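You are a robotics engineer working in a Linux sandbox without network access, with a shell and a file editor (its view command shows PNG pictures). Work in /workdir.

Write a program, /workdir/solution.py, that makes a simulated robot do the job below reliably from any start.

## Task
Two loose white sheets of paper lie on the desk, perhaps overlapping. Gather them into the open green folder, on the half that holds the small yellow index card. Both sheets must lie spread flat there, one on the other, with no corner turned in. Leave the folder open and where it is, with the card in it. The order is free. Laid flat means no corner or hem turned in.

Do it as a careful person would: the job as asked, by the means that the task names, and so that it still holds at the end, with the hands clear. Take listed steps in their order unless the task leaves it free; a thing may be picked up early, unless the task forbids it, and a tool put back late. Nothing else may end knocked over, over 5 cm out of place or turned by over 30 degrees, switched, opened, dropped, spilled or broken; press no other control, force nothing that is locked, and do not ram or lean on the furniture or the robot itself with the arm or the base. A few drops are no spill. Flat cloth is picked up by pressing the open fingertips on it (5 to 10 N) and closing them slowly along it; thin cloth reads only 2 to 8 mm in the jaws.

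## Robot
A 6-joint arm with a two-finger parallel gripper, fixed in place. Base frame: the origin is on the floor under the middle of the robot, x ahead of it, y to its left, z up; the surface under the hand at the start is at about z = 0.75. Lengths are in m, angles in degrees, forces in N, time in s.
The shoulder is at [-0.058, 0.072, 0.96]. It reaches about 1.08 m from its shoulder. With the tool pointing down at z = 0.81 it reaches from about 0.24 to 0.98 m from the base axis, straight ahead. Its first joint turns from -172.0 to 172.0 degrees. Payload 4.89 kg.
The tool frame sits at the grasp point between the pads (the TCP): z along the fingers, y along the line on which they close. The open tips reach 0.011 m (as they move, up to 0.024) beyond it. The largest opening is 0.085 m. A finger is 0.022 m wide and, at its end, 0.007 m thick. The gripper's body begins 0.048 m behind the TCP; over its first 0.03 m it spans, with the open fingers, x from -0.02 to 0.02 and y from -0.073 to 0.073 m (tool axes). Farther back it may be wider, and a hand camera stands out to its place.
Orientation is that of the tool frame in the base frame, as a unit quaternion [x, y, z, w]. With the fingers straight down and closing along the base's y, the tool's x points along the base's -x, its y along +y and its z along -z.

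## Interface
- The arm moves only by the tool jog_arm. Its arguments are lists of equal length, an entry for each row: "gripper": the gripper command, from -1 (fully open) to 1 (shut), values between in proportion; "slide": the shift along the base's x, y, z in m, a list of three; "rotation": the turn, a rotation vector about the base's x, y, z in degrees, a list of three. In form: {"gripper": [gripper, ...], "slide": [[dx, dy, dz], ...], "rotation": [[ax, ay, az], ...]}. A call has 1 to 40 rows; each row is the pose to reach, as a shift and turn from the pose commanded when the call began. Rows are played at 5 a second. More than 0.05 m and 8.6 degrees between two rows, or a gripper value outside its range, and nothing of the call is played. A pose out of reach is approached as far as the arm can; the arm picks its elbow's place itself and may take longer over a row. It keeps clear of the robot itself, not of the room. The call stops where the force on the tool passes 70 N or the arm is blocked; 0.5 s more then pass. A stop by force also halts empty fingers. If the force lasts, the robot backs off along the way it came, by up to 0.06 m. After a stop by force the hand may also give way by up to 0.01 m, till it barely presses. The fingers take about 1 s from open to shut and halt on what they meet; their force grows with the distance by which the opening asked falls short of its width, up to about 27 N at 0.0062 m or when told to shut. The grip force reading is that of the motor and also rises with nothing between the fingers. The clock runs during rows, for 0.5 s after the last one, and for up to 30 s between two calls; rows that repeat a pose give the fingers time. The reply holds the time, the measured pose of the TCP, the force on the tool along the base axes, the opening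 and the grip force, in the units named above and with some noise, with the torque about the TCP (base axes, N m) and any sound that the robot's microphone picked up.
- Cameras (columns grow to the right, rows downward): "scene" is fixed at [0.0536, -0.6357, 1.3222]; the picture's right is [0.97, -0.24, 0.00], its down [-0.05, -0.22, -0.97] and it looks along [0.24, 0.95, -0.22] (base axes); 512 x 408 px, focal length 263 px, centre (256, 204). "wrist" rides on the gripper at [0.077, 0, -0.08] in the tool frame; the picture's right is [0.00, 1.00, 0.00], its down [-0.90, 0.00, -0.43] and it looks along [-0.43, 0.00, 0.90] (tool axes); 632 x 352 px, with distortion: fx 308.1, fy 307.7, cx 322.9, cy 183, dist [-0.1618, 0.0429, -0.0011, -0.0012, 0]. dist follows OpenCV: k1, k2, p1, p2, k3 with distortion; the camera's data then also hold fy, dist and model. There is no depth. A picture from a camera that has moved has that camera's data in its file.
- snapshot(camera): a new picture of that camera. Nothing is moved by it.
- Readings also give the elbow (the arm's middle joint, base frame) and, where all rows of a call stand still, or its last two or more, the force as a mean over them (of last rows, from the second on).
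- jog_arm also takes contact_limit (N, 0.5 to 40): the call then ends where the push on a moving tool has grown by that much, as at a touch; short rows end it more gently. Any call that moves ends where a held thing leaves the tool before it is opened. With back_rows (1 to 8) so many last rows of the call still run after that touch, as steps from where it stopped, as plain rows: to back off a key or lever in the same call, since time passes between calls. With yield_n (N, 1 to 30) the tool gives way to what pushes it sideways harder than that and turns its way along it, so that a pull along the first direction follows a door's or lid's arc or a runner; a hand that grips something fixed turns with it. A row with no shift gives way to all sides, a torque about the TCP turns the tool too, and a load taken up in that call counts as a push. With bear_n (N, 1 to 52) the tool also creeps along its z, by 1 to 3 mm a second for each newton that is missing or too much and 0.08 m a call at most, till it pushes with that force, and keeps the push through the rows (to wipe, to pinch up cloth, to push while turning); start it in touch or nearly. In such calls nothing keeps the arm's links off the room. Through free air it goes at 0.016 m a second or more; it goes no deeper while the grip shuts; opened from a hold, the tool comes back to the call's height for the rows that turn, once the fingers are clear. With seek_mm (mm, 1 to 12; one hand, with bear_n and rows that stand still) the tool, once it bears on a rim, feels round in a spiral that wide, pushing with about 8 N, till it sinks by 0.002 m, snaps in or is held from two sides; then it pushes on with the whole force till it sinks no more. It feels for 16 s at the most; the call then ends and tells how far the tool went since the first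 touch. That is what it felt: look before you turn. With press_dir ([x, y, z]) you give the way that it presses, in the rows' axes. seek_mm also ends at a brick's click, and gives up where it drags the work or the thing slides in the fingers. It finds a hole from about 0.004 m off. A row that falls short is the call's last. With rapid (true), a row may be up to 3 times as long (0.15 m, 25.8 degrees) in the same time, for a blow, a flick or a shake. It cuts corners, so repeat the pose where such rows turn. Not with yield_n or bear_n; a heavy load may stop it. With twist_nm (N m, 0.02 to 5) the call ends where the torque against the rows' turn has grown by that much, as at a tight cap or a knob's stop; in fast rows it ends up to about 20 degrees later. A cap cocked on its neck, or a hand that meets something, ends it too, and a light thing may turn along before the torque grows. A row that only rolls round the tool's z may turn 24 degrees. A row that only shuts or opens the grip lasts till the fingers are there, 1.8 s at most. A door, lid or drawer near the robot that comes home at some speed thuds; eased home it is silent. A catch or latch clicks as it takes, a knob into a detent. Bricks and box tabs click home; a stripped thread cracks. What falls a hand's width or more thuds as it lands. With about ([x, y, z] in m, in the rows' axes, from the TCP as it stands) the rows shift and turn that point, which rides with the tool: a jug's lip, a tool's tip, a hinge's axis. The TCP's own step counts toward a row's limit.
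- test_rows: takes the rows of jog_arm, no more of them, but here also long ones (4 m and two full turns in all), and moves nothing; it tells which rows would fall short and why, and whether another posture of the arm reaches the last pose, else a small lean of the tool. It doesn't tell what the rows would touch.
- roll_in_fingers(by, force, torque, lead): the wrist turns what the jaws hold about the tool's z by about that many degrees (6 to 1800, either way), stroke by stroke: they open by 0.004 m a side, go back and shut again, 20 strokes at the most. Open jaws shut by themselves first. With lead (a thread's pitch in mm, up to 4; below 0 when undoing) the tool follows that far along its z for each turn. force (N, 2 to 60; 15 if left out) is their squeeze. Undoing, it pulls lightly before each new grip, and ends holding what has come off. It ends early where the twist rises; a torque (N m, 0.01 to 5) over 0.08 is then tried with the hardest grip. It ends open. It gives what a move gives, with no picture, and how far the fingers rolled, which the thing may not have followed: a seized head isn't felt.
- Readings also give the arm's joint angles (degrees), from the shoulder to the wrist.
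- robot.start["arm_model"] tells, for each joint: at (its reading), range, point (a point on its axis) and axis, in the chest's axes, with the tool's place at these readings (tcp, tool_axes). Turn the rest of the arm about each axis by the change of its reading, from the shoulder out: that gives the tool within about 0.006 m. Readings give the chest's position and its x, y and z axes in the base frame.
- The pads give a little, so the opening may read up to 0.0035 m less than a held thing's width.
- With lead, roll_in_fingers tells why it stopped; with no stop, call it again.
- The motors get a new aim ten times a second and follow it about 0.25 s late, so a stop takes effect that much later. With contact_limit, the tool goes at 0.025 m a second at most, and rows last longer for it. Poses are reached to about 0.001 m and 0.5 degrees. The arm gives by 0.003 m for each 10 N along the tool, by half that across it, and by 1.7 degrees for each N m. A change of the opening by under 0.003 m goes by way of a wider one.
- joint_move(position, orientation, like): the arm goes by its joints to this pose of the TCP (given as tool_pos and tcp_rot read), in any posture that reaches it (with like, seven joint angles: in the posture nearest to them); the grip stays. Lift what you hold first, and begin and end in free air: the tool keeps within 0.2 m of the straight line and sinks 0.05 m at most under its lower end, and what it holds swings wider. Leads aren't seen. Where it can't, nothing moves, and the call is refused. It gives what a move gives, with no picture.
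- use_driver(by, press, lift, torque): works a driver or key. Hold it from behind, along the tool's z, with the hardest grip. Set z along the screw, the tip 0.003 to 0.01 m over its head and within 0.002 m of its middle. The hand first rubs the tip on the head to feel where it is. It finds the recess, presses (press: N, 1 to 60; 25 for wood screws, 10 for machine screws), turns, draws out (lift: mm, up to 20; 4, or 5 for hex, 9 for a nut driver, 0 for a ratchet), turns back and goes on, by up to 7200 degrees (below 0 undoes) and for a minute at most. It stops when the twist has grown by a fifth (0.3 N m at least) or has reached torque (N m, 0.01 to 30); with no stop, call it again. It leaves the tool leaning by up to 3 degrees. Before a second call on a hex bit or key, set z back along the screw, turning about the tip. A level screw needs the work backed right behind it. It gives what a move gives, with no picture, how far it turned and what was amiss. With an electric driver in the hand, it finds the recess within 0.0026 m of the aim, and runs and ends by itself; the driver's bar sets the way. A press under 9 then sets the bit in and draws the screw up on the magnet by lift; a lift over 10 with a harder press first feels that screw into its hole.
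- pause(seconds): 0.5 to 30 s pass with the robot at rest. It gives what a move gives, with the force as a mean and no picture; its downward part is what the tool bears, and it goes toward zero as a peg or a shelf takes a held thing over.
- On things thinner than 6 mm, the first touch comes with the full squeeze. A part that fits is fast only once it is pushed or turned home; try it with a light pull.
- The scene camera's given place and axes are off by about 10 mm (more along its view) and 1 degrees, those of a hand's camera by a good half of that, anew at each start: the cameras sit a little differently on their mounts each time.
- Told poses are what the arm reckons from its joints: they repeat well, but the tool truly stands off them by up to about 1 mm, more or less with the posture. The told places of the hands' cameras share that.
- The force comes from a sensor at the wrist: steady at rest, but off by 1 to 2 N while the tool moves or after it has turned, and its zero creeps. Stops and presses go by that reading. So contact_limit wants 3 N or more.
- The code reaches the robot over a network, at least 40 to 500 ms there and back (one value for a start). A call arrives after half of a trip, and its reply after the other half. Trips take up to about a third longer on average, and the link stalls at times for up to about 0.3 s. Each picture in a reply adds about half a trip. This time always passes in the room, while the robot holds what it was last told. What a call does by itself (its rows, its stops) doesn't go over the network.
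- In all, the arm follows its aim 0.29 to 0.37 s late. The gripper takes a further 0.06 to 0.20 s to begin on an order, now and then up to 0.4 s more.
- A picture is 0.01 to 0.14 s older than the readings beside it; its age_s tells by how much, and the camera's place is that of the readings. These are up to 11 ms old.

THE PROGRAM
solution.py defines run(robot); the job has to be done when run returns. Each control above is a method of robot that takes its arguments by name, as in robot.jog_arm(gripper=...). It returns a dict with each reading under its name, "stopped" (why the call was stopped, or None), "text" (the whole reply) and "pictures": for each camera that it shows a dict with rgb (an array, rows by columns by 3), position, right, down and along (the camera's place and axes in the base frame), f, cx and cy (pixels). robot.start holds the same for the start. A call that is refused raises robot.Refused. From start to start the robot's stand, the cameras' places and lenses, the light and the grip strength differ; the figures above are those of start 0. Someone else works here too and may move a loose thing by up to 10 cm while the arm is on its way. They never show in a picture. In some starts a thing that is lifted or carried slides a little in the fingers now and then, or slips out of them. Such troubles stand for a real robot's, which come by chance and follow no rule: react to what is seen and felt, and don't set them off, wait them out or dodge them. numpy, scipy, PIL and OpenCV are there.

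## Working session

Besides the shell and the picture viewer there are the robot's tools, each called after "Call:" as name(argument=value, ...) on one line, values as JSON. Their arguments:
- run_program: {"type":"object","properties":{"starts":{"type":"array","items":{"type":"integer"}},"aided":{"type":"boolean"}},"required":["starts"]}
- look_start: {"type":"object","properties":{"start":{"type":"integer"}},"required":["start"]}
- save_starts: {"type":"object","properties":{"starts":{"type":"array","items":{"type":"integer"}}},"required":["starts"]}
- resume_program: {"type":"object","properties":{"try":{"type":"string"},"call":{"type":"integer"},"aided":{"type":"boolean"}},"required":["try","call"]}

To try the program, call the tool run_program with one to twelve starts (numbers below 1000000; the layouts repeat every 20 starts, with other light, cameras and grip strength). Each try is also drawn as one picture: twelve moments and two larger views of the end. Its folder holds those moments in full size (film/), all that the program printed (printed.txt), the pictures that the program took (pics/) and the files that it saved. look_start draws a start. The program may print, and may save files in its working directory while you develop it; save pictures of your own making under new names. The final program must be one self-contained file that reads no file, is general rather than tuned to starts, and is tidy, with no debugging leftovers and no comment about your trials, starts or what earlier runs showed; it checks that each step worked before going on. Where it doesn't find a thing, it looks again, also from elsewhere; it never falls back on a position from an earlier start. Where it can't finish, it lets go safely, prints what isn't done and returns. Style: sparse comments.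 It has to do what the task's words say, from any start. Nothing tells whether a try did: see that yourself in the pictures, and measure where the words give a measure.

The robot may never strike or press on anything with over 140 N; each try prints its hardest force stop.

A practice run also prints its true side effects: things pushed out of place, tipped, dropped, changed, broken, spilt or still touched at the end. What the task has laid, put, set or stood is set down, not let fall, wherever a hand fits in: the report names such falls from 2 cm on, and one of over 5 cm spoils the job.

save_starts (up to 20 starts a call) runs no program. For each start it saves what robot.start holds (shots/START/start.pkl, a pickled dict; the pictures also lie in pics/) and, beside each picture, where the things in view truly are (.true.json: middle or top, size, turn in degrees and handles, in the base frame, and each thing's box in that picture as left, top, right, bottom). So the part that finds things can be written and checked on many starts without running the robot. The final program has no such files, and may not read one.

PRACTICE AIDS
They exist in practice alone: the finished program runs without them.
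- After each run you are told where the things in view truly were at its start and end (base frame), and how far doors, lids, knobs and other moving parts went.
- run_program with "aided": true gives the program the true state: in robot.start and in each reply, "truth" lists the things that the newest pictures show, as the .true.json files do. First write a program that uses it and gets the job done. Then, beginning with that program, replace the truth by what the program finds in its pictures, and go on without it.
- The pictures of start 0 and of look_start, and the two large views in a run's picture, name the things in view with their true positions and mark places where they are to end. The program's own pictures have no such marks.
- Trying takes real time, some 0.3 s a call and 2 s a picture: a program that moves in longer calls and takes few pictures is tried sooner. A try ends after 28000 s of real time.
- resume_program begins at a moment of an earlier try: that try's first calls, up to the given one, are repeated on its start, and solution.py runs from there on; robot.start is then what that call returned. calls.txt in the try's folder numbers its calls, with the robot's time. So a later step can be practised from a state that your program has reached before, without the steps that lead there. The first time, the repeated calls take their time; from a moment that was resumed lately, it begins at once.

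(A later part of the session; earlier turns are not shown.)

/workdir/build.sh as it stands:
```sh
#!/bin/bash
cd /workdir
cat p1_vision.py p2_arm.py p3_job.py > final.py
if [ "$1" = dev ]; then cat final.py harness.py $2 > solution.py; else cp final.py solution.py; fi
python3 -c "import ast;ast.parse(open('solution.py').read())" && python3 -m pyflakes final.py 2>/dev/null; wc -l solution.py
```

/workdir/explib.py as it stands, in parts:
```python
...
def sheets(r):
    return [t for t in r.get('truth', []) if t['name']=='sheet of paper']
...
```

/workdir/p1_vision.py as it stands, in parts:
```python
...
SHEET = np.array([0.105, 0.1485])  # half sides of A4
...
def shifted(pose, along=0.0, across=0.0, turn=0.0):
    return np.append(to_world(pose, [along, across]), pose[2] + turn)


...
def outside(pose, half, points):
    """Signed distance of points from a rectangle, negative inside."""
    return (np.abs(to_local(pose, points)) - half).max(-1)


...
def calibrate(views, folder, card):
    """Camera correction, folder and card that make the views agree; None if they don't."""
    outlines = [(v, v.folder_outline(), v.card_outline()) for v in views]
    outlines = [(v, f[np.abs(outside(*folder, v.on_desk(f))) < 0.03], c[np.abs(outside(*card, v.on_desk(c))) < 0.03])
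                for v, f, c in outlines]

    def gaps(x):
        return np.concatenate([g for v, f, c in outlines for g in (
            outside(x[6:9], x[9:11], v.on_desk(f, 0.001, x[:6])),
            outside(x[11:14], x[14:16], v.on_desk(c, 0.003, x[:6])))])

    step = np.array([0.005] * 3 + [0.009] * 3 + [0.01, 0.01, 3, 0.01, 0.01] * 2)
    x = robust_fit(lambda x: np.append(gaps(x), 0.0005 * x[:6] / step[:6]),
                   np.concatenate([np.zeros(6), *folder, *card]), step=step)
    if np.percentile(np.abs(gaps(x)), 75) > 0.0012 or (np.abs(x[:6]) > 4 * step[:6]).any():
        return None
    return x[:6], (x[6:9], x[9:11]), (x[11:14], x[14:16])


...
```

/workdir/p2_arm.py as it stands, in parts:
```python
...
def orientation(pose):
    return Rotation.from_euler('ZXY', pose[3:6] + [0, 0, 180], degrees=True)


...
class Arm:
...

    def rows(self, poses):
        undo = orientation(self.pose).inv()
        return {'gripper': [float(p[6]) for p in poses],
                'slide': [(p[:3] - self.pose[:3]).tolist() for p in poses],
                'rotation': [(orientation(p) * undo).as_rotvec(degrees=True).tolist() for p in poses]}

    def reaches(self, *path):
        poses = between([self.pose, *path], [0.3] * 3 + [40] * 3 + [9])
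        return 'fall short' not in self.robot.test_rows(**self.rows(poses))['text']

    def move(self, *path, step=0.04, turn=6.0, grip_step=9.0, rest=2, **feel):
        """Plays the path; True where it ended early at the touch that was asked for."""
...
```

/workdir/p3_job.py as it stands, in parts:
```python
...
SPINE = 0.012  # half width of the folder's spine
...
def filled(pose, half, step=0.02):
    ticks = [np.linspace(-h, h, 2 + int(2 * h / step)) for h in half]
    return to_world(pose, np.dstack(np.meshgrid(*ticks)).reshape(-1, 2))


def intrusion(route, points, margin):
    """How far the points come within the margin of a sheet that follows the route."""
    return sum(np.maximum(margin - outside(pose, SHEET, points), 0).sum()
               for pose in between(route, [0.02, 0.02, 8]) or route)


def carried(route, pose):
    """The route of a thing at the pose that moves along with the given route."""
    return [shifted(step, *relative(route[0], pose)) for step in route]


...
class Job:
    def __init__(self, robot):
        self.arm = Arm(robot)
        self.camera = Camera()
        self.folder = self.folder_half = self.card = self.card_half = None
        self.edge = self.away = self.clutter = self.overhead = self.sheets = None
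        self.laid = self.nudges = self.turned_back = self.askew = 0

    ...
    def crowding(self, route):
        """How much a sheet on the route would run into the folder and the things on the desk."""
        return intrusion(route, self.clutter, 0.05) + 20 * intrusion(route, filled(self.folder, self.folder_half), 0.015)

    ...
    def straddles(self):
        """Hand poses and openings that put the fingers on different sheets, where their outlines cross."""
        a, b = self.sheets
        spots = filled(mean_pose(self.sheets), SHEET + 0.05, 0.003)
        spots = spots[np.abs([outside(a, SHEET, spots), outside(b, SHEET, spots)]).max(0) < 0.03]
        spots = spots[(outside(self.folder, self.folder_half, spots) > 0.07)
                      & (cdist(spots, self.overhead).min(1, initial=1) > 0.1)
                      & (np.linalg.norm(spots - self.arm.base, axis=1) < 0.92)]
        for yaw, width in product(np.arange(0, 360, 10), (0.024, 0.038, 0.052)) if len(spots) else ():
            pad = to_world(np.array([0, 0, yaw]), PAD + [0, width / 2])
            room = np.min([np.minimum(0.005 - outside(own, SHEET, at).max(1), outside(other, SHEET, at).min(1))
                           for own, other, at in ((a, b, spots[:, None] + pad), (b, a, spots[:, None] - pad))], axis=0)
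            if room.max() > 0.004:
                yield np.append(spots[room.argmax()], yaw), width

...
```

Call:
run_program(starts=[23,24,25,26,27,28], aided=true)

```text
start 23: the program ran to its end; ended at 198 s after 135 calls; force stops 0; side effects: none; picture: runs/018_start23/film.png
truly, at the start (base frame, m): sheet of paper middle [0.703, 0.471, 0.751], its own corners [[0.525, 0.433, 0.75], [0.679, 0.29, 0.75], [0.881, 0.508, 0.752], [0.728, 0.651, 0.751]], 100% lying open; open folder top [0.442, 0.679, 0.751], turned -19.0 degrees; sheet of paper middle [0.849, 0.323, 0.751], its own corners [[0.671, 0.285, 0.75], [0.826, 0.143, 0.75], [1.027, 0.362, 0.751], [0.872, 0.504, 0.752]], 100% lying open; green folder middle [0.438, 0.68, 0.753], turned -19.0 degrees; index card middle [0.442, 0.679, 0.752], turned -45.0 degrees; folder cover middle [0.212, 0.758, 0.751], turned to 180.0 degrees (shut 0.0, open 180.0)
truly, at the end (base frame, m): sheet of paper middle [0.703, 0.471, 0.751], its own corners [[0.525, 0.433, 0.75], [0.679, 0.29, 0.75], [0.881, 0.508, 0.752], [0.728, 0.651, 0.751]], 100% lying open; open folder top [0.442, 0.679, 0.751], turned -19.0 degrees; sheet of paper middle [0.849, 0.323, 0.751], its own corners [[0.671, 0.285, 0.75], [0.826, 0.143, 0.75], [1.027, 0.362, 0.751], [0.872, 0.504, 0.752]], 100% lying open; folder cover middle [0.212, 0.758, 0.751], turned to 180.0 degrees (shut 0.0, open 180.0); green folder middle [0.438, 0.68, 0.753], turned -19.0 degrees; index card middle [0.442, 0.679, 0.752], turned -45.0 degrees; left monitor screen middle [0.587, 0.948, 1.003], turned to 0.0 degrees (shut 0.0, open 12.0)
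truly, parts that move: folder cover turns from 0 (shut) to 180 (open) degrees: 180 at the start, 180 to 180 on the way, 180 at the end; left monitor screen turns from 0 (shut) to 12 (open) degrees: 0 at the start, 0 to 0 on the way, 0 at the end; left monitor dimmer key slides from 0 (shut) to 2 (open) mm: -0 at the start, -0 to -0 on the way, -0 at the end; left monitor brighter key slides from 0 (shut) to 2 (open) mm: -0 at the start, -0 to -0 on the way, -0 at the end; left monitor power key slides from 0 (shut) to 2 (open) mm: -0 at the start, -0 to -0 on the way, -0 at the end
Setback: the arm cannot carry a sheet to the folder.
Setback: the arm cannot carry a sheet to the folder.
Setback: the arm cannot carry a sheet to the folder.
Setback: the arm cannot carry a sheet to the folder.
Setback: the arm cannot carry a sheet to the folder.
Setback: the arm cannot carry a sheet to the folder.
Setback: the arm cannot carry a sheet to the folder.
Setback: the arm cannot carry a sheet to the folder.
Not done: the sheets do not both lie in the folder.

start 24: the program ran to its end; ended at 220 s after 134 calls; force stops 0; side effects: none; picture: runs/018_start24/film.png
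truly, at the start (base frame, m): sheet of paper middle [0.668, 0.506, 0.751], its own corners [[0.49, 0.469, 0.75], [0.644, 0.325, 0.75], [0.846, 0.543, 0.752], [0.693, 0.686, 0.751]], 100% lying open; open folder top [0.407, 0.714, 0.751], turned -19.0 degrees; sheet of paper middle [0.814, 0.359, 0.751], its own corners [[0.636, 0.32, 0.75], [0.791, 0.178, 0.75], [0.992, 0.397, 0.751], [0.837, 0.539, 0.752]], 100% lying open; folder cover middle [0.177, 0.793, 0.751], turned to 180.0 degrees (shut 0.0, open 180.0); green folder middle [0.403, 0.715, 0.753], turned -19.0 degrees; index card middle [0.407, 0.714, 0.752], turned -45.0 degrees
truly, at the end (base frame, m): sheet of paper middle [0.668, 0.506, 0.751], its own corners [[0.49, 0.469, 0.75], [0.644, 0.325, 0.75], [0.846, 0.543, 0.752], [0.693, 0.686, 0.751]], 100% lying open; open folder top [0.407, 0.714, 0.751], turned -19.0 degrees; sheet of paper middle [0.814, 0.359, 0.751], its own corners [[0.636, 0.32, 0.75], [0.791, 0.178, 0.75], [0.992, 0.397, 0.751], [0.837, 0.539, 0.752]], 100% lying open; folder cover middle [0.177, 0.793, 0.751], turned to 180.0 degrees (shut 0.0, open 180.0); green folder middle [0.403, 0.715, 0.753], turned -19.0 degrees; index card middle [0.407, 0.714, 0.752], turned -45.0 degrees; left monitor screen middle [0.552, 0.983, 1.003], turned to 0.0 degrees (shut 0.0, open 12.0)
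truly, parts that move: folder cover turns from 0 (shut) to 180 (open) degrees: 180 at the start, 180 to 180 on the way, 180 at the end; left monitor screen turns from 0 (shut) to 12 (open) degrees: 0 at the start, 0 to 0 on the way, 0 at the end; left monitor dimmer key slides from 0 (shut) to 2 (open) mm: -0 at the start, -0 to -0 on the way, -0 at the end; left monitor brighter key slides from 0 (shut) to 2 (open) mm: -0 at the start, -0 to -0 on the way, -0 at the end; left monitor power key slides from 0 (shut) to 2 (open) mm: -0 at the start, -0 to -0 on the way, -0 at the end; right monitor power key slides from 0 (shut) to 2 (open) mm: -0 at the start, -0 to -0 on the way, -0 at the end
Setback: the arm cannot carry a sheet to the folder.
Setback: the arm cannot carry a sheet to the folder.
Setback: the arm cannot carry a sheet to the folder.
Setback: the arm cannot carry a sheet to the folder.
Setback: the arm cannot carry a sheet to the folder.
Setback: the arm cannot carry a sheet to the folder.
Setback: the arm cannot carry a sheet to the folder.
Setback: the arm cannot carry a sheet to the folder.
Not done: the sheets do not both lie in the folder.

start 25: the program ran to its end; ended at 213 s after 138 calls; force stops 0; side effects: none; picture: runs/018_start25/film.png
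truly, at the start (base frame, m): sheet of paper middle [0.633, 0.47, 0.751], its own corners [[0.455, 0.433, 0.75], [0.608, 0.29, 0.75], [0.811, 0.507, 0.752], [0.657, 0.65, 0.751]], 100% lying open; open folder top [0.372, 0.678, 0.751], turned -19.0 degrees; sheet of paper middle [0.779, 0.323, 0.751], its own corners [[0.601, 0.285, 0.75], [0.756, 0.143, 0.75], [0.956, 0.362, 0.751], [0.801, 0.504, 0.752]], 100% lying open; right monitor power key middle [0.824, 0.023, 0.866], slid to -0.0 (shut 0.0, open 0.002); right monitor brighter key middle [0.844, 0.041, 0.867], slid to -0.0 (shut 0.0, open 0.002); right monitor dimmer key middle [0.86, 0.055, 0.868], slid to -0.0 (shut 0.0, open 0.002); right monitor screen middle [1.003, 0.157, 1.002], turned to 1.6 degrees (shut 0.0, open 12.0); right mouse cord middle [0.979, 0.11, 0.763]
truly, at the end (base frame, m): sheet of paper middle [0.633, 0.47, 0.751], its own corners [[0.455, 0.433, 0.75], [0.608, 0.29, 0.75], [0.811, 0.507, 0.752], [0.657, 0.65, 0.751]], 100% lying open; open folder top [0.372, 0.678, 0.751], turned -19.0 degrees; sheet of paper middle [0.779, 0.323, 0.751], its own corners [[0.601, 0.285, 0.75], [0.756, 0.143, 0.75], [0.956, 0.362, 0.751], [0.801, 0.504, 0.752]], 100% lying open; folder cover middle [0.141, 0.758, 0.751], turned to 180.0 degrees (shut 0.0, open 180.0); green folder middle [0.368, 0.68, 0.753], turned -19.0 degrees; index card middle [0.372, 0.678, 0.752], turned -45.0 degrees; left monitor screen middle [0.517, 0.947, 1.003], turned to 0.0 degrees (shut 0.0, open 12.0)
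truly, parts that move: right monitor power key slides from 0 (shut) to 2 (open) mm: -0 at the start, -0 to -0 on the way, -0 at the end; right monitor brighter key slides from 0 (shut) to 2 (open) mm: -0 at the start, -0 to -0 on the way, -0 at the end; right monitor dimmer key slides from 0 (shut) to 2 (open) mm: -0 at the start, -0 to -0 on the way, -0 at the end; right monitor screen turns from 0 (shut) to 12 (open) degrees: 1.6 at the start, 1.6 to 1.6 on the way, 1.6 at the end; folder cover turns from 0 (shut) to 180 (open) degrees: 180 at the start, 180 to 180 on the way, 180 at the end; left monitor screen turns from 0 (shut) to 12 (open) degrees: 0 at the start, 0 to 0 on the way, 0 at the end; left monitor dimmer key slides from 0 (shut) to 2 (open) mm: -0 at the start, -0 to -0 on the way, -0 at the end; left monitor brighter key slides from 0 (shut) to 2 (open) mm: -0 at the start, -0 to -0 on the way, -0 at the end
Setback: the arm cannot carry a sheet to the folder.
Setback: the arm cannot carry a sheet to the folder.
Setback: the arm cannot carry a sheet to the folder.
Setback: the arm cannot carry a sheet to the folder.
Setback: the arm cannot carry a sheet to the folder.
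Setback: the arm cannot carry a sheet to the folder.
Setback: the arm cannot carry a sheet to the folder.
Setback: the arm cannot carry a sheet to the folder.
Not done: the sheets do not both lie in the folder.

start 26: the program ran to its end; ended at 210 s after 134 calls; force stops 0; side effects: none; picture: runs/018_start26/film.png
truly, at the start (base frame, m): sheet of paper middle [0.704, 0.47, 0.751], its own corners [[0.526, 0.433, 0.75], [0.679, 0.29, 0.75], [0.882, 0.507, 0.752], [0.728, 0.65, 0.751]], 100% lying open; open folder top [0.443, 0.678, 0.751], turned -19.0 degrees; sheet of paper middle [0.849, 0.323, 0.751], its own corners [[0.672, 0.285, 0.75], [0.826, 0.143, 0.75], [1.027, 0.362, 0.751], [0.872, 0.504, 0.752]], 100% lying open
truly, at the end (base frame, m): sheet of paper middle [0.704, 0.47, 0.751], its own corners [[0.526, 0.433, 0.75], [0.679, 0.29, 0.75], [0.882, 0.507, 0.752], [0.728, 0.65, 0.751]], 100% lying open; open folder top [0.443, 0.678, 0.751], turned -19.0 degrees; sheet of paper middle [0.849, 0.323, 0.751], its own corners [[0.672, 0.285, 0.75], [0.826, 0.143, 0.75], [1.027, 0.362, 0.751], [0.872, 0.504, 0.752]], 100% lying open; folder cover middle [0.212, 0.758, 0.751], turned to 180.0 degrees (shut 0.0, open 180.0); green folder middle [0.438, 0.68, 0.753], turned -19.0 degrees; index card middle [0.443, 0.678, 0.752], turned -45.0 degrees; left monitor screen middle [0.588, 0.947, 1.003], turned to 0.0 degrees (shut 0.0, open 12.0)
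truly, parts that move: folder cover turns from 0 (shut) to 180 (open) degrees: 180 at the start, 180 to 180 on the way, 180 at the end; left monitor screen turns from 0 (shut) to 12 (open) degrees: 0 at the start, 0 to 0 on the way, 0 at the end; left monitor dimmer key slides from 0 (shut) to 2 (open) mm: -0 at the start, -0 to -0 on the way, -0 at the end; left monitor brighter key slides from 0 (shut) to 2 (open) mm: -0 at the start, -0 to -0 on the way, -0 at the end; left monitor power key slides from 0 (shut) to 2 (open) mm: -0 at the start, -0 to -0 on the way, -0 at the end
Setback: the arm cannot carry a sheet to the folder.
Setback: the arm cannot carry a sheet to the folder.
Setback: the arm cannot carry a sheet to the folder.
Setback: the arm cannot carry a sheet to the folder.
Setback: the arm cannot carry a sheet to the folder.
Setback: the arm cannot carry a sheet to the folder.
Setback: the arm cannot carry a sheet to the folder.
Setback: the arm cannot carry a sheet to the folder.
Not done: the sheets do not both lie in the folder.

start 27: the program ran to its end; ended at 200 s after 134 calls; force stops 0; side effects: none; picture: runs/018_start27/film.png
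truly, at the start (base frame, m): sheet of paper middle [0.668, 0.506, 0.751], its own corners [[0.49, 0.469, 0.75], [0.644, 0.325, 0.75], [0.846, 0.543, 0.752], [0.693, 0.686, 0.751]], 100% lying open; open folder top [0.407, 0.714, 0.751], turned -19.0 degrees; sheet of paper middle [0.814, 0.359, 0.751], its own corners [[0.636, 0.32, 0.75], [0.791, 0.178, 0.75], [0.992, 0.397, 0.751], [0.837, 0.539, 0.752]], 100% lying open
truly, at the end (base frame, m): sheet of paper middle [0.668, 0.506, 0.751], its own corners [[0.49, 0.469, 0.75], [0.644, 0.325, 0.75], [0.846, 0.543, 0.752], [0.693, 0.686, 0.751]], 100% lying open; open folder top [0.407, 0.714, 0.751], turned -19.0 degrees; sheet of paper middle [0.814, 0.359, 0.751], its own corners [[0.636, 0.32, 0.75], [0.791, 0.178, 0.75], [0.992, 0.397, 0.751], [0.837, 0.539, 0.752]], 100% lying open; folder cover middle [0.177, 0.793, 0.751], turned to 180.0 degrees (shut 0.0, open 180.0); green folder middle [0.403, 0.715, 0.753], turned -19.0 degrees; index card middle [0.407, 0.714, 0.752], turned -45.0 degrees; left monitor screen middle [0.552, 0.983, 1.003], turned to 0.0 degrees (shut 0.0, open 12.0)
truly, parts that move: folder cover turns from 0 (shut) to 180 (open) degrees: 180 at the start, 180 to 180 on the way, 180 at the end; left monitor screen turns from 0 (shut) to 12 (open) degrees: 0 at the start, 0 to 0 on the way, 0 at the end; left monitor dimmer key slides from 0 (shut) to 2 (open) mm: -0 at the start, -0 to -0 on the way, -0 at the end; left monitor brighter key slides from 0 (shut) to 2 (open) mm: -0 at the start, -0 to -0 on the way, -0 at the end; left monitor power key slides from 0 (shut) to 2 (open) mm: -0 at the start, -0 to -0 on the way, -0 at the end; right monitor power key slides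 from 0 (shut) to 2 (open) mm: -0 at the start, -0 to -0 on the way, -0 at the end
Setback: the arm cannot carry a sheet to the folder.
Setback: the arm cannot carry a sheet to the folder.
Setback: the arm cannot carry a sheet to the folder.
Setback: the arm cannot carry a sheet to the folder.
Setback: the arm cannot carry a sheet to the folder.
Setback: the arm cannot carry a sheet to the folder.
Setback: the arm cannot carry a sheet to the folder.
Setback: the arm cannot carry a sheet to the folder.
Not done: the sheets do not both lie in the folder.

start 28: the program ran to its end; ended at 183 s after 137 calls; force stops 0; side effects: none; picture: runs/018_start28/film.png
truly, at the start (base frame, m): sheet of paper middle [0.633, 0.47, 0.751], its own corners [[0.455, 0.433, 0.75], [0.608, 0.29, 0.75], [0.811, 0.507, 0.752], [0.657, 0.65, 0.751]], 100% lying open; open folder top [0.372, 0.678, 0.751], turned -19.0 degrees; sheet of paper middle [0.779, 0.323, 0.751], its own corners [[0.601, 0.285, 0.75], [0.756, 0.143, 0.75], [0.956, 0.362, 0.751], [0.801, 0.504, 0.752]], 100% lying open; index card middle [0.372, 0.678, 0.752], turned -45.0 degrees; green folder middle [0.368, 0.68, 0.753], turned -19.0 degrees; left monitor power key middle [0.671, 0.78, 0.875], slid to -0.0 (shut 0.0, open 0.002); left monitor brighter key middle [0.651, 0.797, 0.875], slid to -0.0 (shut 0.0, open 0.002); left monitor dimmer key middle [0.635, 0.812, 0.875], slid to -0.0 (shut 0.0, open 0.002)
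truly, at the end (base frame, m): sheet of paper middle [0.633, 0.47, 0.751], its own corners [[0.455, 0.433, 0.75], [0.608, 0.29, 0.75], [0.811, 0.507, 0.752], [0.657, 0.65, 0.751]], 100% lying open; open folder top [0.372, 0.678, 0.751], turned -19.0 degrees; sheet of paper middle [0.779, 0.323, 0.751], its own corners [[0.601, 0.285, 0.75], [0.756, 0.143, 0.75], [0.956, 0.362, 0.751], [0.801, 0.504, 0.752]], 100% lying open; folder cover middle [0.141, 0.758, 0.751], turned to 180.0 degrees (shut 0.0, open 180.0); green folder middle [0.368, 0.68, 0.753], turned -19.0 degrees; index card middle [0.372, 0.678, 0.752], turned -45.0 degrees; left monitor screen middle [0.517, 0.947, 1.003], turned to 0.0 degrees (shut 0.0, open 12.0)
truly, parts that move: left monitor power key slides from 0 (shut) to 2 (open) mm: -0 at the start, -0 to -0 on the way, -0 at the end; left monitor brighter key slides from 0 (shut) to 2 (open) mm: -0 at the start, -0 to -0 on the way, -0 at the end; left monitor dimmer key slides from 0 (shut) to 2 (open) mm: -0 at the start, -0 to -0 on the way, -0 at the end; right monitor power key slides from 0 (shut) to 2 (open) mm: -0 at the start, -0 to -0 on the way, -0 at the end; folder cover turns from 0 (shut) to 180 (open) degrees: 180 at the start, 180 to 180 on the way, 180 at the end; left monitor screen turns from 0 (shut) to 12 (open) degrees: 0 at the start, 0 to 0 on the way, 0 at the end; left mouse right button slides from 0 (shut) to 1 (open) mm: -0 at the start, -0 to -0 on the way, -0 at the end; right monitor brighter key slides from 0 (shut) to 2 (open) mm: -0 at the start, -0 to -0 on the way, -0 at the end
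Setback: the arm cannot carry a sheet to the folder.
Setback: the arm cannot carry a sheet to the folder.
Setback: the arm cannot carry a sheet to the folder.
Setback: the arm cannot carry a sheet to the folder.
Setback: the arm cannot carry a sheet to the folder.
Setback: the arm cannot carry a sheet to the folder.
Setback: the arm cannot carry a sheet to the folder.
Setback: the arm cannot carry a sheet to the folder.
Not done: the sheets do not both lie in the folder.
```

```bash
cd /workdir && for s in 23 25; do head -36 runs/018_start$s/log.txt | grep -v pic | cut -c1-170 | tail -14; done; grep test runs/016_start22/log.txt | head -4;  grep test runs/017_start22/log.txt | head -4
```

```text
    test would fall short: row 13, 14, 15 (row 13: joint 6 at its end (1 is at the shoulder); short by 0.01 m and 59.0 degrees; a
    test would fall short: row 13, 14, 15 (row 13: joint 6 at its end (1 is at the shoulder); short by 0.01 m and 59.0 degrees; a
    test would fall short: row 13, 14, 15 (row 13: joint 6 at its end (1 is at the shoulder); short by 0.01 m and 59.0 degrees; a
    test would fall short: row 13, 14, 15 (row 13: joint 6 at its end (1 is at the shoulder); short by 0.01 m and 59.0 degrees; a
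    test would fall short: row 13, 14, 15 (row 13: joint 6 at its end (1 is at the shoulder); short by 0.01 m and 59.0 degrees; a
let_go []
    #22 t=35.6 1 [0.3042, 0.6671, 1.1304] F [2.6, -2.3, 0.3] op 0.0853 j [59, 29, 0, 55, 84, 90, -12]    
    #23 t=37.1 3 [0.3042, 0.6671, 1.1304] F [2.7, -2.1, 0.4] op 0.0853 j [59, 29, 0, 55, 84, 90, -12]    
survey []
    #24 t=40.1 10 [0.2317, 0.4701, 1.1994] F [1.8, -1.5, -0.2] op 0.0853 j [54, -1, 0, 82, 82, 90, -16]    
    #26 t=44.2 14 [0.4702, 0.2853, 1.2001] F [0.8, -0.8, 0.4] op 0.0853 j [19, -1, 0, 83, 82, 90, -16]    
    #28 t=48.4 14 [0.5601, -0.0002, 1.2002] F [0.0, -0.2, -0.1] op 0.0853 j [-15, -1, 0, 82, 82, 90, -16]    
    misfit m=0.005: 0.00000
  est (0.7040 0.4706 -43.0) (0.8492 0.3238 -42.5) target (0.4436 0.6785 -19.0) edge (0.2654 0.2041 44.8)
    #18 t=42.9 20 [0.2339, 0.6667, 1.1304] F [0.0, -4.4, 0.0] op 0.0851 j [64, 26, 0, 60, 86, 90, -7]    
  est (0.6334 0.4704 -43.0) (0.7789 0.3227 -42.5) target (0.3732 0.6779 -19.0) edge (0.2282 0.1678 44.9)
    test would fall short: row 13, 14, 15, 16 (row 13: joint 6 at its end (1 is at the shoulder); short by 0.009 m and 62.0 degre
    test would fall short: row 13, 14, 15, 16 (row 13: joint 6 at its end (1 is at the shoulder); short by 0.009 m and 62.0 degre
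    test would fall short: row 13, 14, 15, 16 (row 13: joint 6 at its end (1 is at the shoulder); short by 0.009 m and 62.0 degre
    test would fall short: row 13, 14, 15, 16 (row 13: joint 6 at its end (1 is at the shoulder); short by 0.009 m and 62.0 degre
    test would fall short: row 13, 14, 15, 16 (row 13: joint 6 at its end (1 is at the shoulder); short by 0.009 m and 62.0 degre
let_go []
    #25 t=46.1 1 [0.2339, 0.6667, 1.1304] F [-0.3, -4.5, -0.1] op 0.0851 j [64, 26, 0, 60, 86, 90, -7]    
    #26 t=47.7 3 [0.2339, 0.6667, 1.1304] F [-0.4, -4.7, 0.0] op 0.0851 j [64, 26, 0, 60, 86, 90, -7]    
survey []
    #27 t=50.6 10 [0.1862, 0.4841, 1.1996] F [-0.2, -4.2, 0.2] op 0.0851 j [60, -1, 0, 82, 81, 90, -15]    
    #29 t=54.8 14 [0.4409, 0.3238, 1.2002] F [-0.5, -2.3, 0.0] op 0.0851 j [25, -1, 0, 83, 82, 90, -16]    
    #31 t=59.1 14 [0.5578, 0.0472, 1.1997] F [0.2, -0.4, -0.1] op 0.0851 j [-10, -1, 0, 82, 81, 90, -15]    
    test would fall short: row 18 (row 18: joint 6 at its end (1 is at the shoulder); short by 0.234 m and 1.0 degrees; another p
    test would fall short: row 18 (row 18: joint 6 at its end (1 is at the shoulder); short by 0.112 m and 1.0 degrees; another p
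    test would fall short: row 18 (row 18: joint 6 at its end (1 is at the shoulder); short by 0.235 m and 1.0 degrees; another p
    test would fall short: row 18 (row 18: joint 6 at its end (1 is at the shoulder); short by 0.113 m and 1.0 degrees; another p
    test would fall short: row 18 (row 18: joint 6 at its end (1 is at the shoulder); short by 0.232 m and 1.0 degrees; another p
    test would fall short: row 18 (row 18: joint 6 at its end (1 is at the shoulder); short by 0.112 m and 1.0 degrees; another p
    test would fall short: row 18 (row 18: joint 6 at its end (1 is at the shoulder); short by 0.231 m and 1.0 degrees; another p
    test would fall short: row 18 (row 18: joint 6 at its end (1 is at the shoulder); short by 0.112 m and 1.0 degrees; another p
```

```bash
cd /workdir && python3 - <<'EOF'
s=open('p2_arm.py').read()
a=s.index("    def rows(self"); b=s.index("    def reaches")
s=s[:a]+'''    def rows(self, poses):
        undo, turns = orientation(self.pose).inv(), [np.zeros(3)]
        for pose in poses:
            short = (orientation(pose) * undo).as_rotvec(degrees=True)
            long = short * (1 - 360 / max(np.linalg.norm(short), 1e-9))
            turns.append(min(short, long, key=lambda turn: np.linalg.norm(turn - turns[-1])))
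        return {'gripper': [float(pose[6]) for pose in poses],
                'slide': [(pose[:3] - self.pose[:3]).tolist() for pose in poses],
                'rotation': [turn.tolist() for turn in turns[1:]]}

'''+s[b:]
open('p2_arm.py','w').write(s)
EOF
./build.sh dev
cat > res.py <<'EOF'
import sys,re,glob
for d in sys.argv[1:]:
  for r in sorted(glob.glob(f'/workdir/runs/{d}*')):
    L=open(r+'/log.txt').read().split('\n')
    print(r[14:], 'tests short', sum('test would' in l for l in L), 'troubles', [l for l in L if 'TROUBLE' in l], 'slides', sum(l.startswith('slide') for l in L), 'trail', [l[13:] for l in L if 'trailing' in l], 'misfit max', max(float(l.split()[-1]) for l in L if 'misfit' in l), 'j6max', max(int(re.search(r'j \[.*, (-?\d+)\]',l)[1]) for l in L if l.startswith('    #')))
    print('    ', [l for l in L if l.startswith('  pic')][-1][2:])
EOF
```

```text
1060 solution.py
```

Call:
run_program(starts=[23], aided=true)

```text
start 23: the program ran to its end; ended at 273 s after 112 calls; force stops 0; side effects: none; picture: runs/019_start23/film.png
truly, at the start (base frame, m): sheet of paper middle [0.703, 0.471, 0.751], its own corners [[0.525, 0.433, 0.75], [0.679, 0.29, 0.75], [0.881, 0.508, 0.752], [0.728, 0.651, 0.751]], 100% lying open; open folder top [0.442, 0.679, 0.751], turned -19.0 degrees; sheet of paper middle [0.849, 0.323, 0.751], its own corners [[0.671, 0.285, 0.75], [0.826, 0.143, 0.75], [1.027, 0.362, 0.751], [0.872, 0.504, 0.752]], 100% lying open; green folder middle [0.438, 0.68, 0.753], turned -19.0 degrees; index card middle [0.442, 0.679, 0.752], turned -45.0 degrees; folder cover middle [0.212, 0.758, 0.751], turned to 180.0 degrees (shut 0.0, open 180.0)
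truly, at the end (base frame, m): sheet of paper middle [0.441, 0.679, 0.752], its own corners [[0.293, 0.574, 0.751], [0.491, 0.504, 0.751], [0.59, 0.784, 0.752], [0.392, 0.854, 0.751]], 100% lying open; open folder top [0.442, 0.679, 0.751], turned -19.0 degrees; sheet of paper middle [0.443, 0.68, 0.753], its own corners [[0.296, 0.574, 0.752], [0.494, 0.505, 0.752], [0.591, 0.786, 0.753], [0.393, 0.854, 0.752]], 100% lying open; green folder middle [0.438, 0.68, 0.753], turned -19.0 degrees; folder cover middle [0.212, 0.758, 0.751], turned to 180.0 degrees (shut 0.0, open 180.0); left monitor screen middle [0.587, 0.948, 1.003], turned to 0.0 degrees (shut 0.0, open 12.0)
truly, parts that move: folder cover turns from 0 (shut) to 180 (open) degrees: 180 at the start, 180 to 180 on the way, 180 at the end; left monitor screen turns from 0 (shut) to 12 (open) degrees: 0 at the start, 0 to 0 on the way, 0 at the end; left monitor dimmer key slides from 0 (shut) to 2 (open) mm: -0 at the start, -0 to -0 on the way, -0 at the end; left monitor brighter key slides from 0 (shut) to 2 (open) mm: -0 at the start, -0 to -0 on the way, -0 at the end; left monitor power key slides from 0 (shut) to 2 (open) mm: -0 at the start, -0 to -0 on the way, -0 at the end; menu key slides from 0 (shut) to 3 (open) mm: -0 at the start, -0 to -0 on the way, -0 at the end; right ctrl key slides from 0 (shut) to 3 (open) mm: -0 at the start, -0 to -0 on the way, -0 at the end; sym key slides from 0 (shut) to 3 (open) mm: -0 at the start, -0 to -0 on the way, -0 at the end
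Both sheets lie in the folder.
```

```bash
cd /workdir && python3 res.py 019
```

```text
019_start23 tests short 0 troubles [] slides 4 trail ['[-1.0000e-04 -1.0000e-03 -1.4224e+00]', '[-0.0007  0.0006 -0.3095]'] misfit max 8e-05 j6max 156
     pic 19 #111  S(0.4415 0.6790 -19.5) top 0.754 op 1.00 S(0.4435 0.6797 -19.1) top 0.755 op 1.00 fold [0.442, 0.679] -19.0 card [0.442, 0.679] -45.0
```

```bash
cd /workdir && awk 'length>118{print FILENAME":"FNR": "length": "$0}' p1_vision.py p2_arm.py p3_job.py; python3 - <<'EOF'
import re,ast
s=open('/workdir/final.py').read()
t=ast.parse(s)
names=set()
for n in ast.walk(t):
    if isinstance(n,(ast.FunctionDef,ast.ClassDef)): names.add(n.name)
for n in t.body:
    if isinstance(n,ast.Assign):
        for x in ast.walk(n.targets[0]):
            if isinstance(x,ast.Name): names.add(x.id)
    if isinstance(n,(ast.Import,ast.ImportFrom)):
        for a in n.names: names.add(a.asname or a.name)
print([n for n in names if len(re.findall(r'\b'+n+r'\b',s))<2])
print(sorted(set(re.findall(r'self\.(\w+)',s))))
EOF
```

```text
p3_job.py:162: 120:         for raised in ((shifted(self.folder, *self.card), self.card_half), (self.folder, [SPINE, self.folder_half[1]])):
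p3_job.py:215: 121:         return intrusion(route, self.clutter, 0.05) + 20 * intrusion(route, filled(self.folder, self.folder_half), 0.015)
p3_job.py:220: 126:             return (sum(self.crowding(carried(route, other)) if i in moving else intrusion(route, filled(other, SHEET), 0.015)
p3_job.py:247: 119:                            for own, other, at in ((a, b, spots[:, None] + pad), (b, a, spots[:, None] - pad))], axis=0)
[]
['aim', 'arm', 'askew', 'away', 'azimuth', 'base', 'bear_on', 'bring_to_edge', 'camera', 'card', 'card_half', 'carry', 'carry_route', 'classify', 'clutter', 'corrected', 'counts', 'crowding', 'desk_tint', 'dist', 'edge', 'fetch', 'finger_mask', 'folder', 'folder_half', 'frame', 'hindrance', 'inspect_folder', 'labels', 'laid', 'lay', 'lens', 'let_go', 'look', 'look_at', 'look_at_folder', 'measure_folder', 'mount', 'move', 'nudges', 'outline', 'overhead', 'part', 'pick_place', 'placement', 'plan_carry', 'pose', 'position', 'press_costs', 'press_place', 'rays', 'release_place', 'reply', 'rgb', 'robot', 'route', 'rows', 'sheets', 'slanted', 'slide', 'spill', 'straddles', 'survey', 'sweep', 'sync', 'take', 'target', 'track', 'travel', 'turned_back', 'way_out']
```

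```bash
cd /workdir && python3 - <<'EOF'
def edit(f,*pairs):
    s=open(f).read()
    for a,b in pairs:
        assert s.count(a)==1,(s.count(a),a)
        s=s.replace(a,b)
    open(f,'w').write(s)
edit('p2_arm.py',("""            short = (orientation(pose) * undo).as_rotvec(degrees=True)
            long = short * (1 - 360 / max(np.linalg.norm(short), 1e-9))
            turns.append(min(short, long, key=lambda turn: np.linalg.norm(turn - turns[-1])))
""","""            short_way = (orientation(pose) * undo).as_rotvec(degrees=True)
            long_way = short_way * (1 - 360 / max(np.linalg.norm(short_way), 1e-9))
            turns.append(min(short_way, long_way, key=lambda turn: np.linalg.norm(turn - turns[-1])))
"""))
edit('p3_job.py',("""        for raised in ((shifted(self.folder, *self.card), self.card_half), (self.folder, [SPINE, self.folder_half[1]])):
            gap = gaps(*raised).min(0)
""","""        card, spine = (shifted(self.folder, *self.card), self.card_half), (self.folder, [SPINE, self.folder_half[1]])
        for raised in (card, spine):
            gap = gaps(*raised).min(0)
"""),
("""        return intrusion(route, self.clutter, 0.05) + 20 * intrusion(route, filled(self.folder, self.folder_half), 0.015)
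""","""        folder = filled(self.folder, self.folder_half)
        return intrusion(route, self.clutter, 0.05) + 20 * intrusion(route, folder, 0.015)
"""),
("""            return (sum(self.crowding(carried(route, other)) if i in moving else intrusion(route, filled(other, SHEET), 0.015)
                        for i, other in enumerate(self.sheets))
                    + 0.1 * np.linalg.norm(np.diff(route, axis=0)[:, :2], axis=1).sum())
""","""            return (sum(self.crowding(carried(route, self.sheets[i])) for i in moving)
                    + sum(intrusion(route, filled(self.sheets[i], SHEET), 0.015) for i in range(2) if i not in moving)
                    + 0.1 * np.linalg.norm(np.diff(route, axis=0)[:, :2], axis=1).sum())
"""),
("""            room = np.min([np.minimum(0.005 - outside(own, SHEET, at).max(1), outside(other, SHEET, at).min(1))
                           for own, other, at in ((a, b, spots[:, None] + pad), (b, a, spots[:, None] - pad))], axis=0)
""","""            fingers = (a, b, spots[:, None] + pad), (b, a, spots[:, None] - pad)
            room = np.min([np.minimum(0.005 - outside(own, SHEET, at).max(1), outside(other, SHEET, at).min(1))
                           for own, other, at in fingers], axis=0)
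"""),
("""        self.folder = self.folder_half = self.card = self.card_half = None
""","""        self.folder = self.folder_half = self.card = self.card_half = None  # the card's pose is in the folder's frame
"""),
("""        self.edge = self.away = self.clutter = self.overhead = self.sheets = None
""","""        self.edge = self.away = None  # the desk's front edge, and the sign of the way along it from the folder
        self.sheets = self.clutter = self.overhead = None
"""))
edit('p1_vision.py',("""                for v, f, c in outlines]

    def gaps(x):""","""                for v, f, c in outlines]
    if sum(len(f) for _, f, _ in outlines) < 100:
        return None

    def gaps(x):"""))
EOF
./build.sh; awk 'length>119' solution.py; python3 -c "
import ast;exec(open('solution.py').read());print('ok')"; grep -n '#' solution.py | cut -c1-150
```

```text
1006 solution.py
ok
18:SHEET = np.array([0.105, 0.1485])  # half sides of A4
19:PAPER_TINT = 0.042  # paper is bluer than the desk by about twice this, in log colour
28:# ---------- plane geometry ----------
89:# ---------- pictures ----------
109:        self.mount = np.zeros(6)  # correction of its place and axes, in its own frame
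263:# ---------- finding things ----------
442:# ---------- the arm ----------
443:# A tool pose is (x, y, z, yaw, roll, tilt, grip); with no roll and tilt the fingers point down.
557:# ---------- the job ----------
559:LANE = 0.13  # sheets are turned with their middle this far from the desk's front edge
560:PICK_OFFSET = 0.40  # the pick place lies this far to the side, where the slanted hand clears the base
563:SETTLING = 0.007  # a released sheet straightens away from the fingers by this much
564:TRAILING = (0.093, 0.0, -1.0)  # the flat part of a carried sheet, as a shift and turn from the grip
566:SKEW = 30.0  # a turn about the line of closing that keeps the wrist in range at the folder
567:SPINE = 0.012  # half width of the folder's spine
568:PADS = np.array([[x, y] for x in (-0.011, 0.011) for y in (-0.029, 0.029)])  # both fingertips, half open
569:PAD = np.array([[x, y] for x in (-0.011, 0.011) for y in (0, 0.008)])  # one fingertip, from its inner face
600:        self.folder = self.folder_half = self.card = self.card_half = None  # the card's pose is in the folder's frame
601:        self.edge = self.away = None  # the desk's front edge, and the sign of the way along it from the folder
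605:    # looking
691:    # sliding
725:                # a pad may overhang the paper on the bare desk, but would drag the folder
848:    # carrying
```

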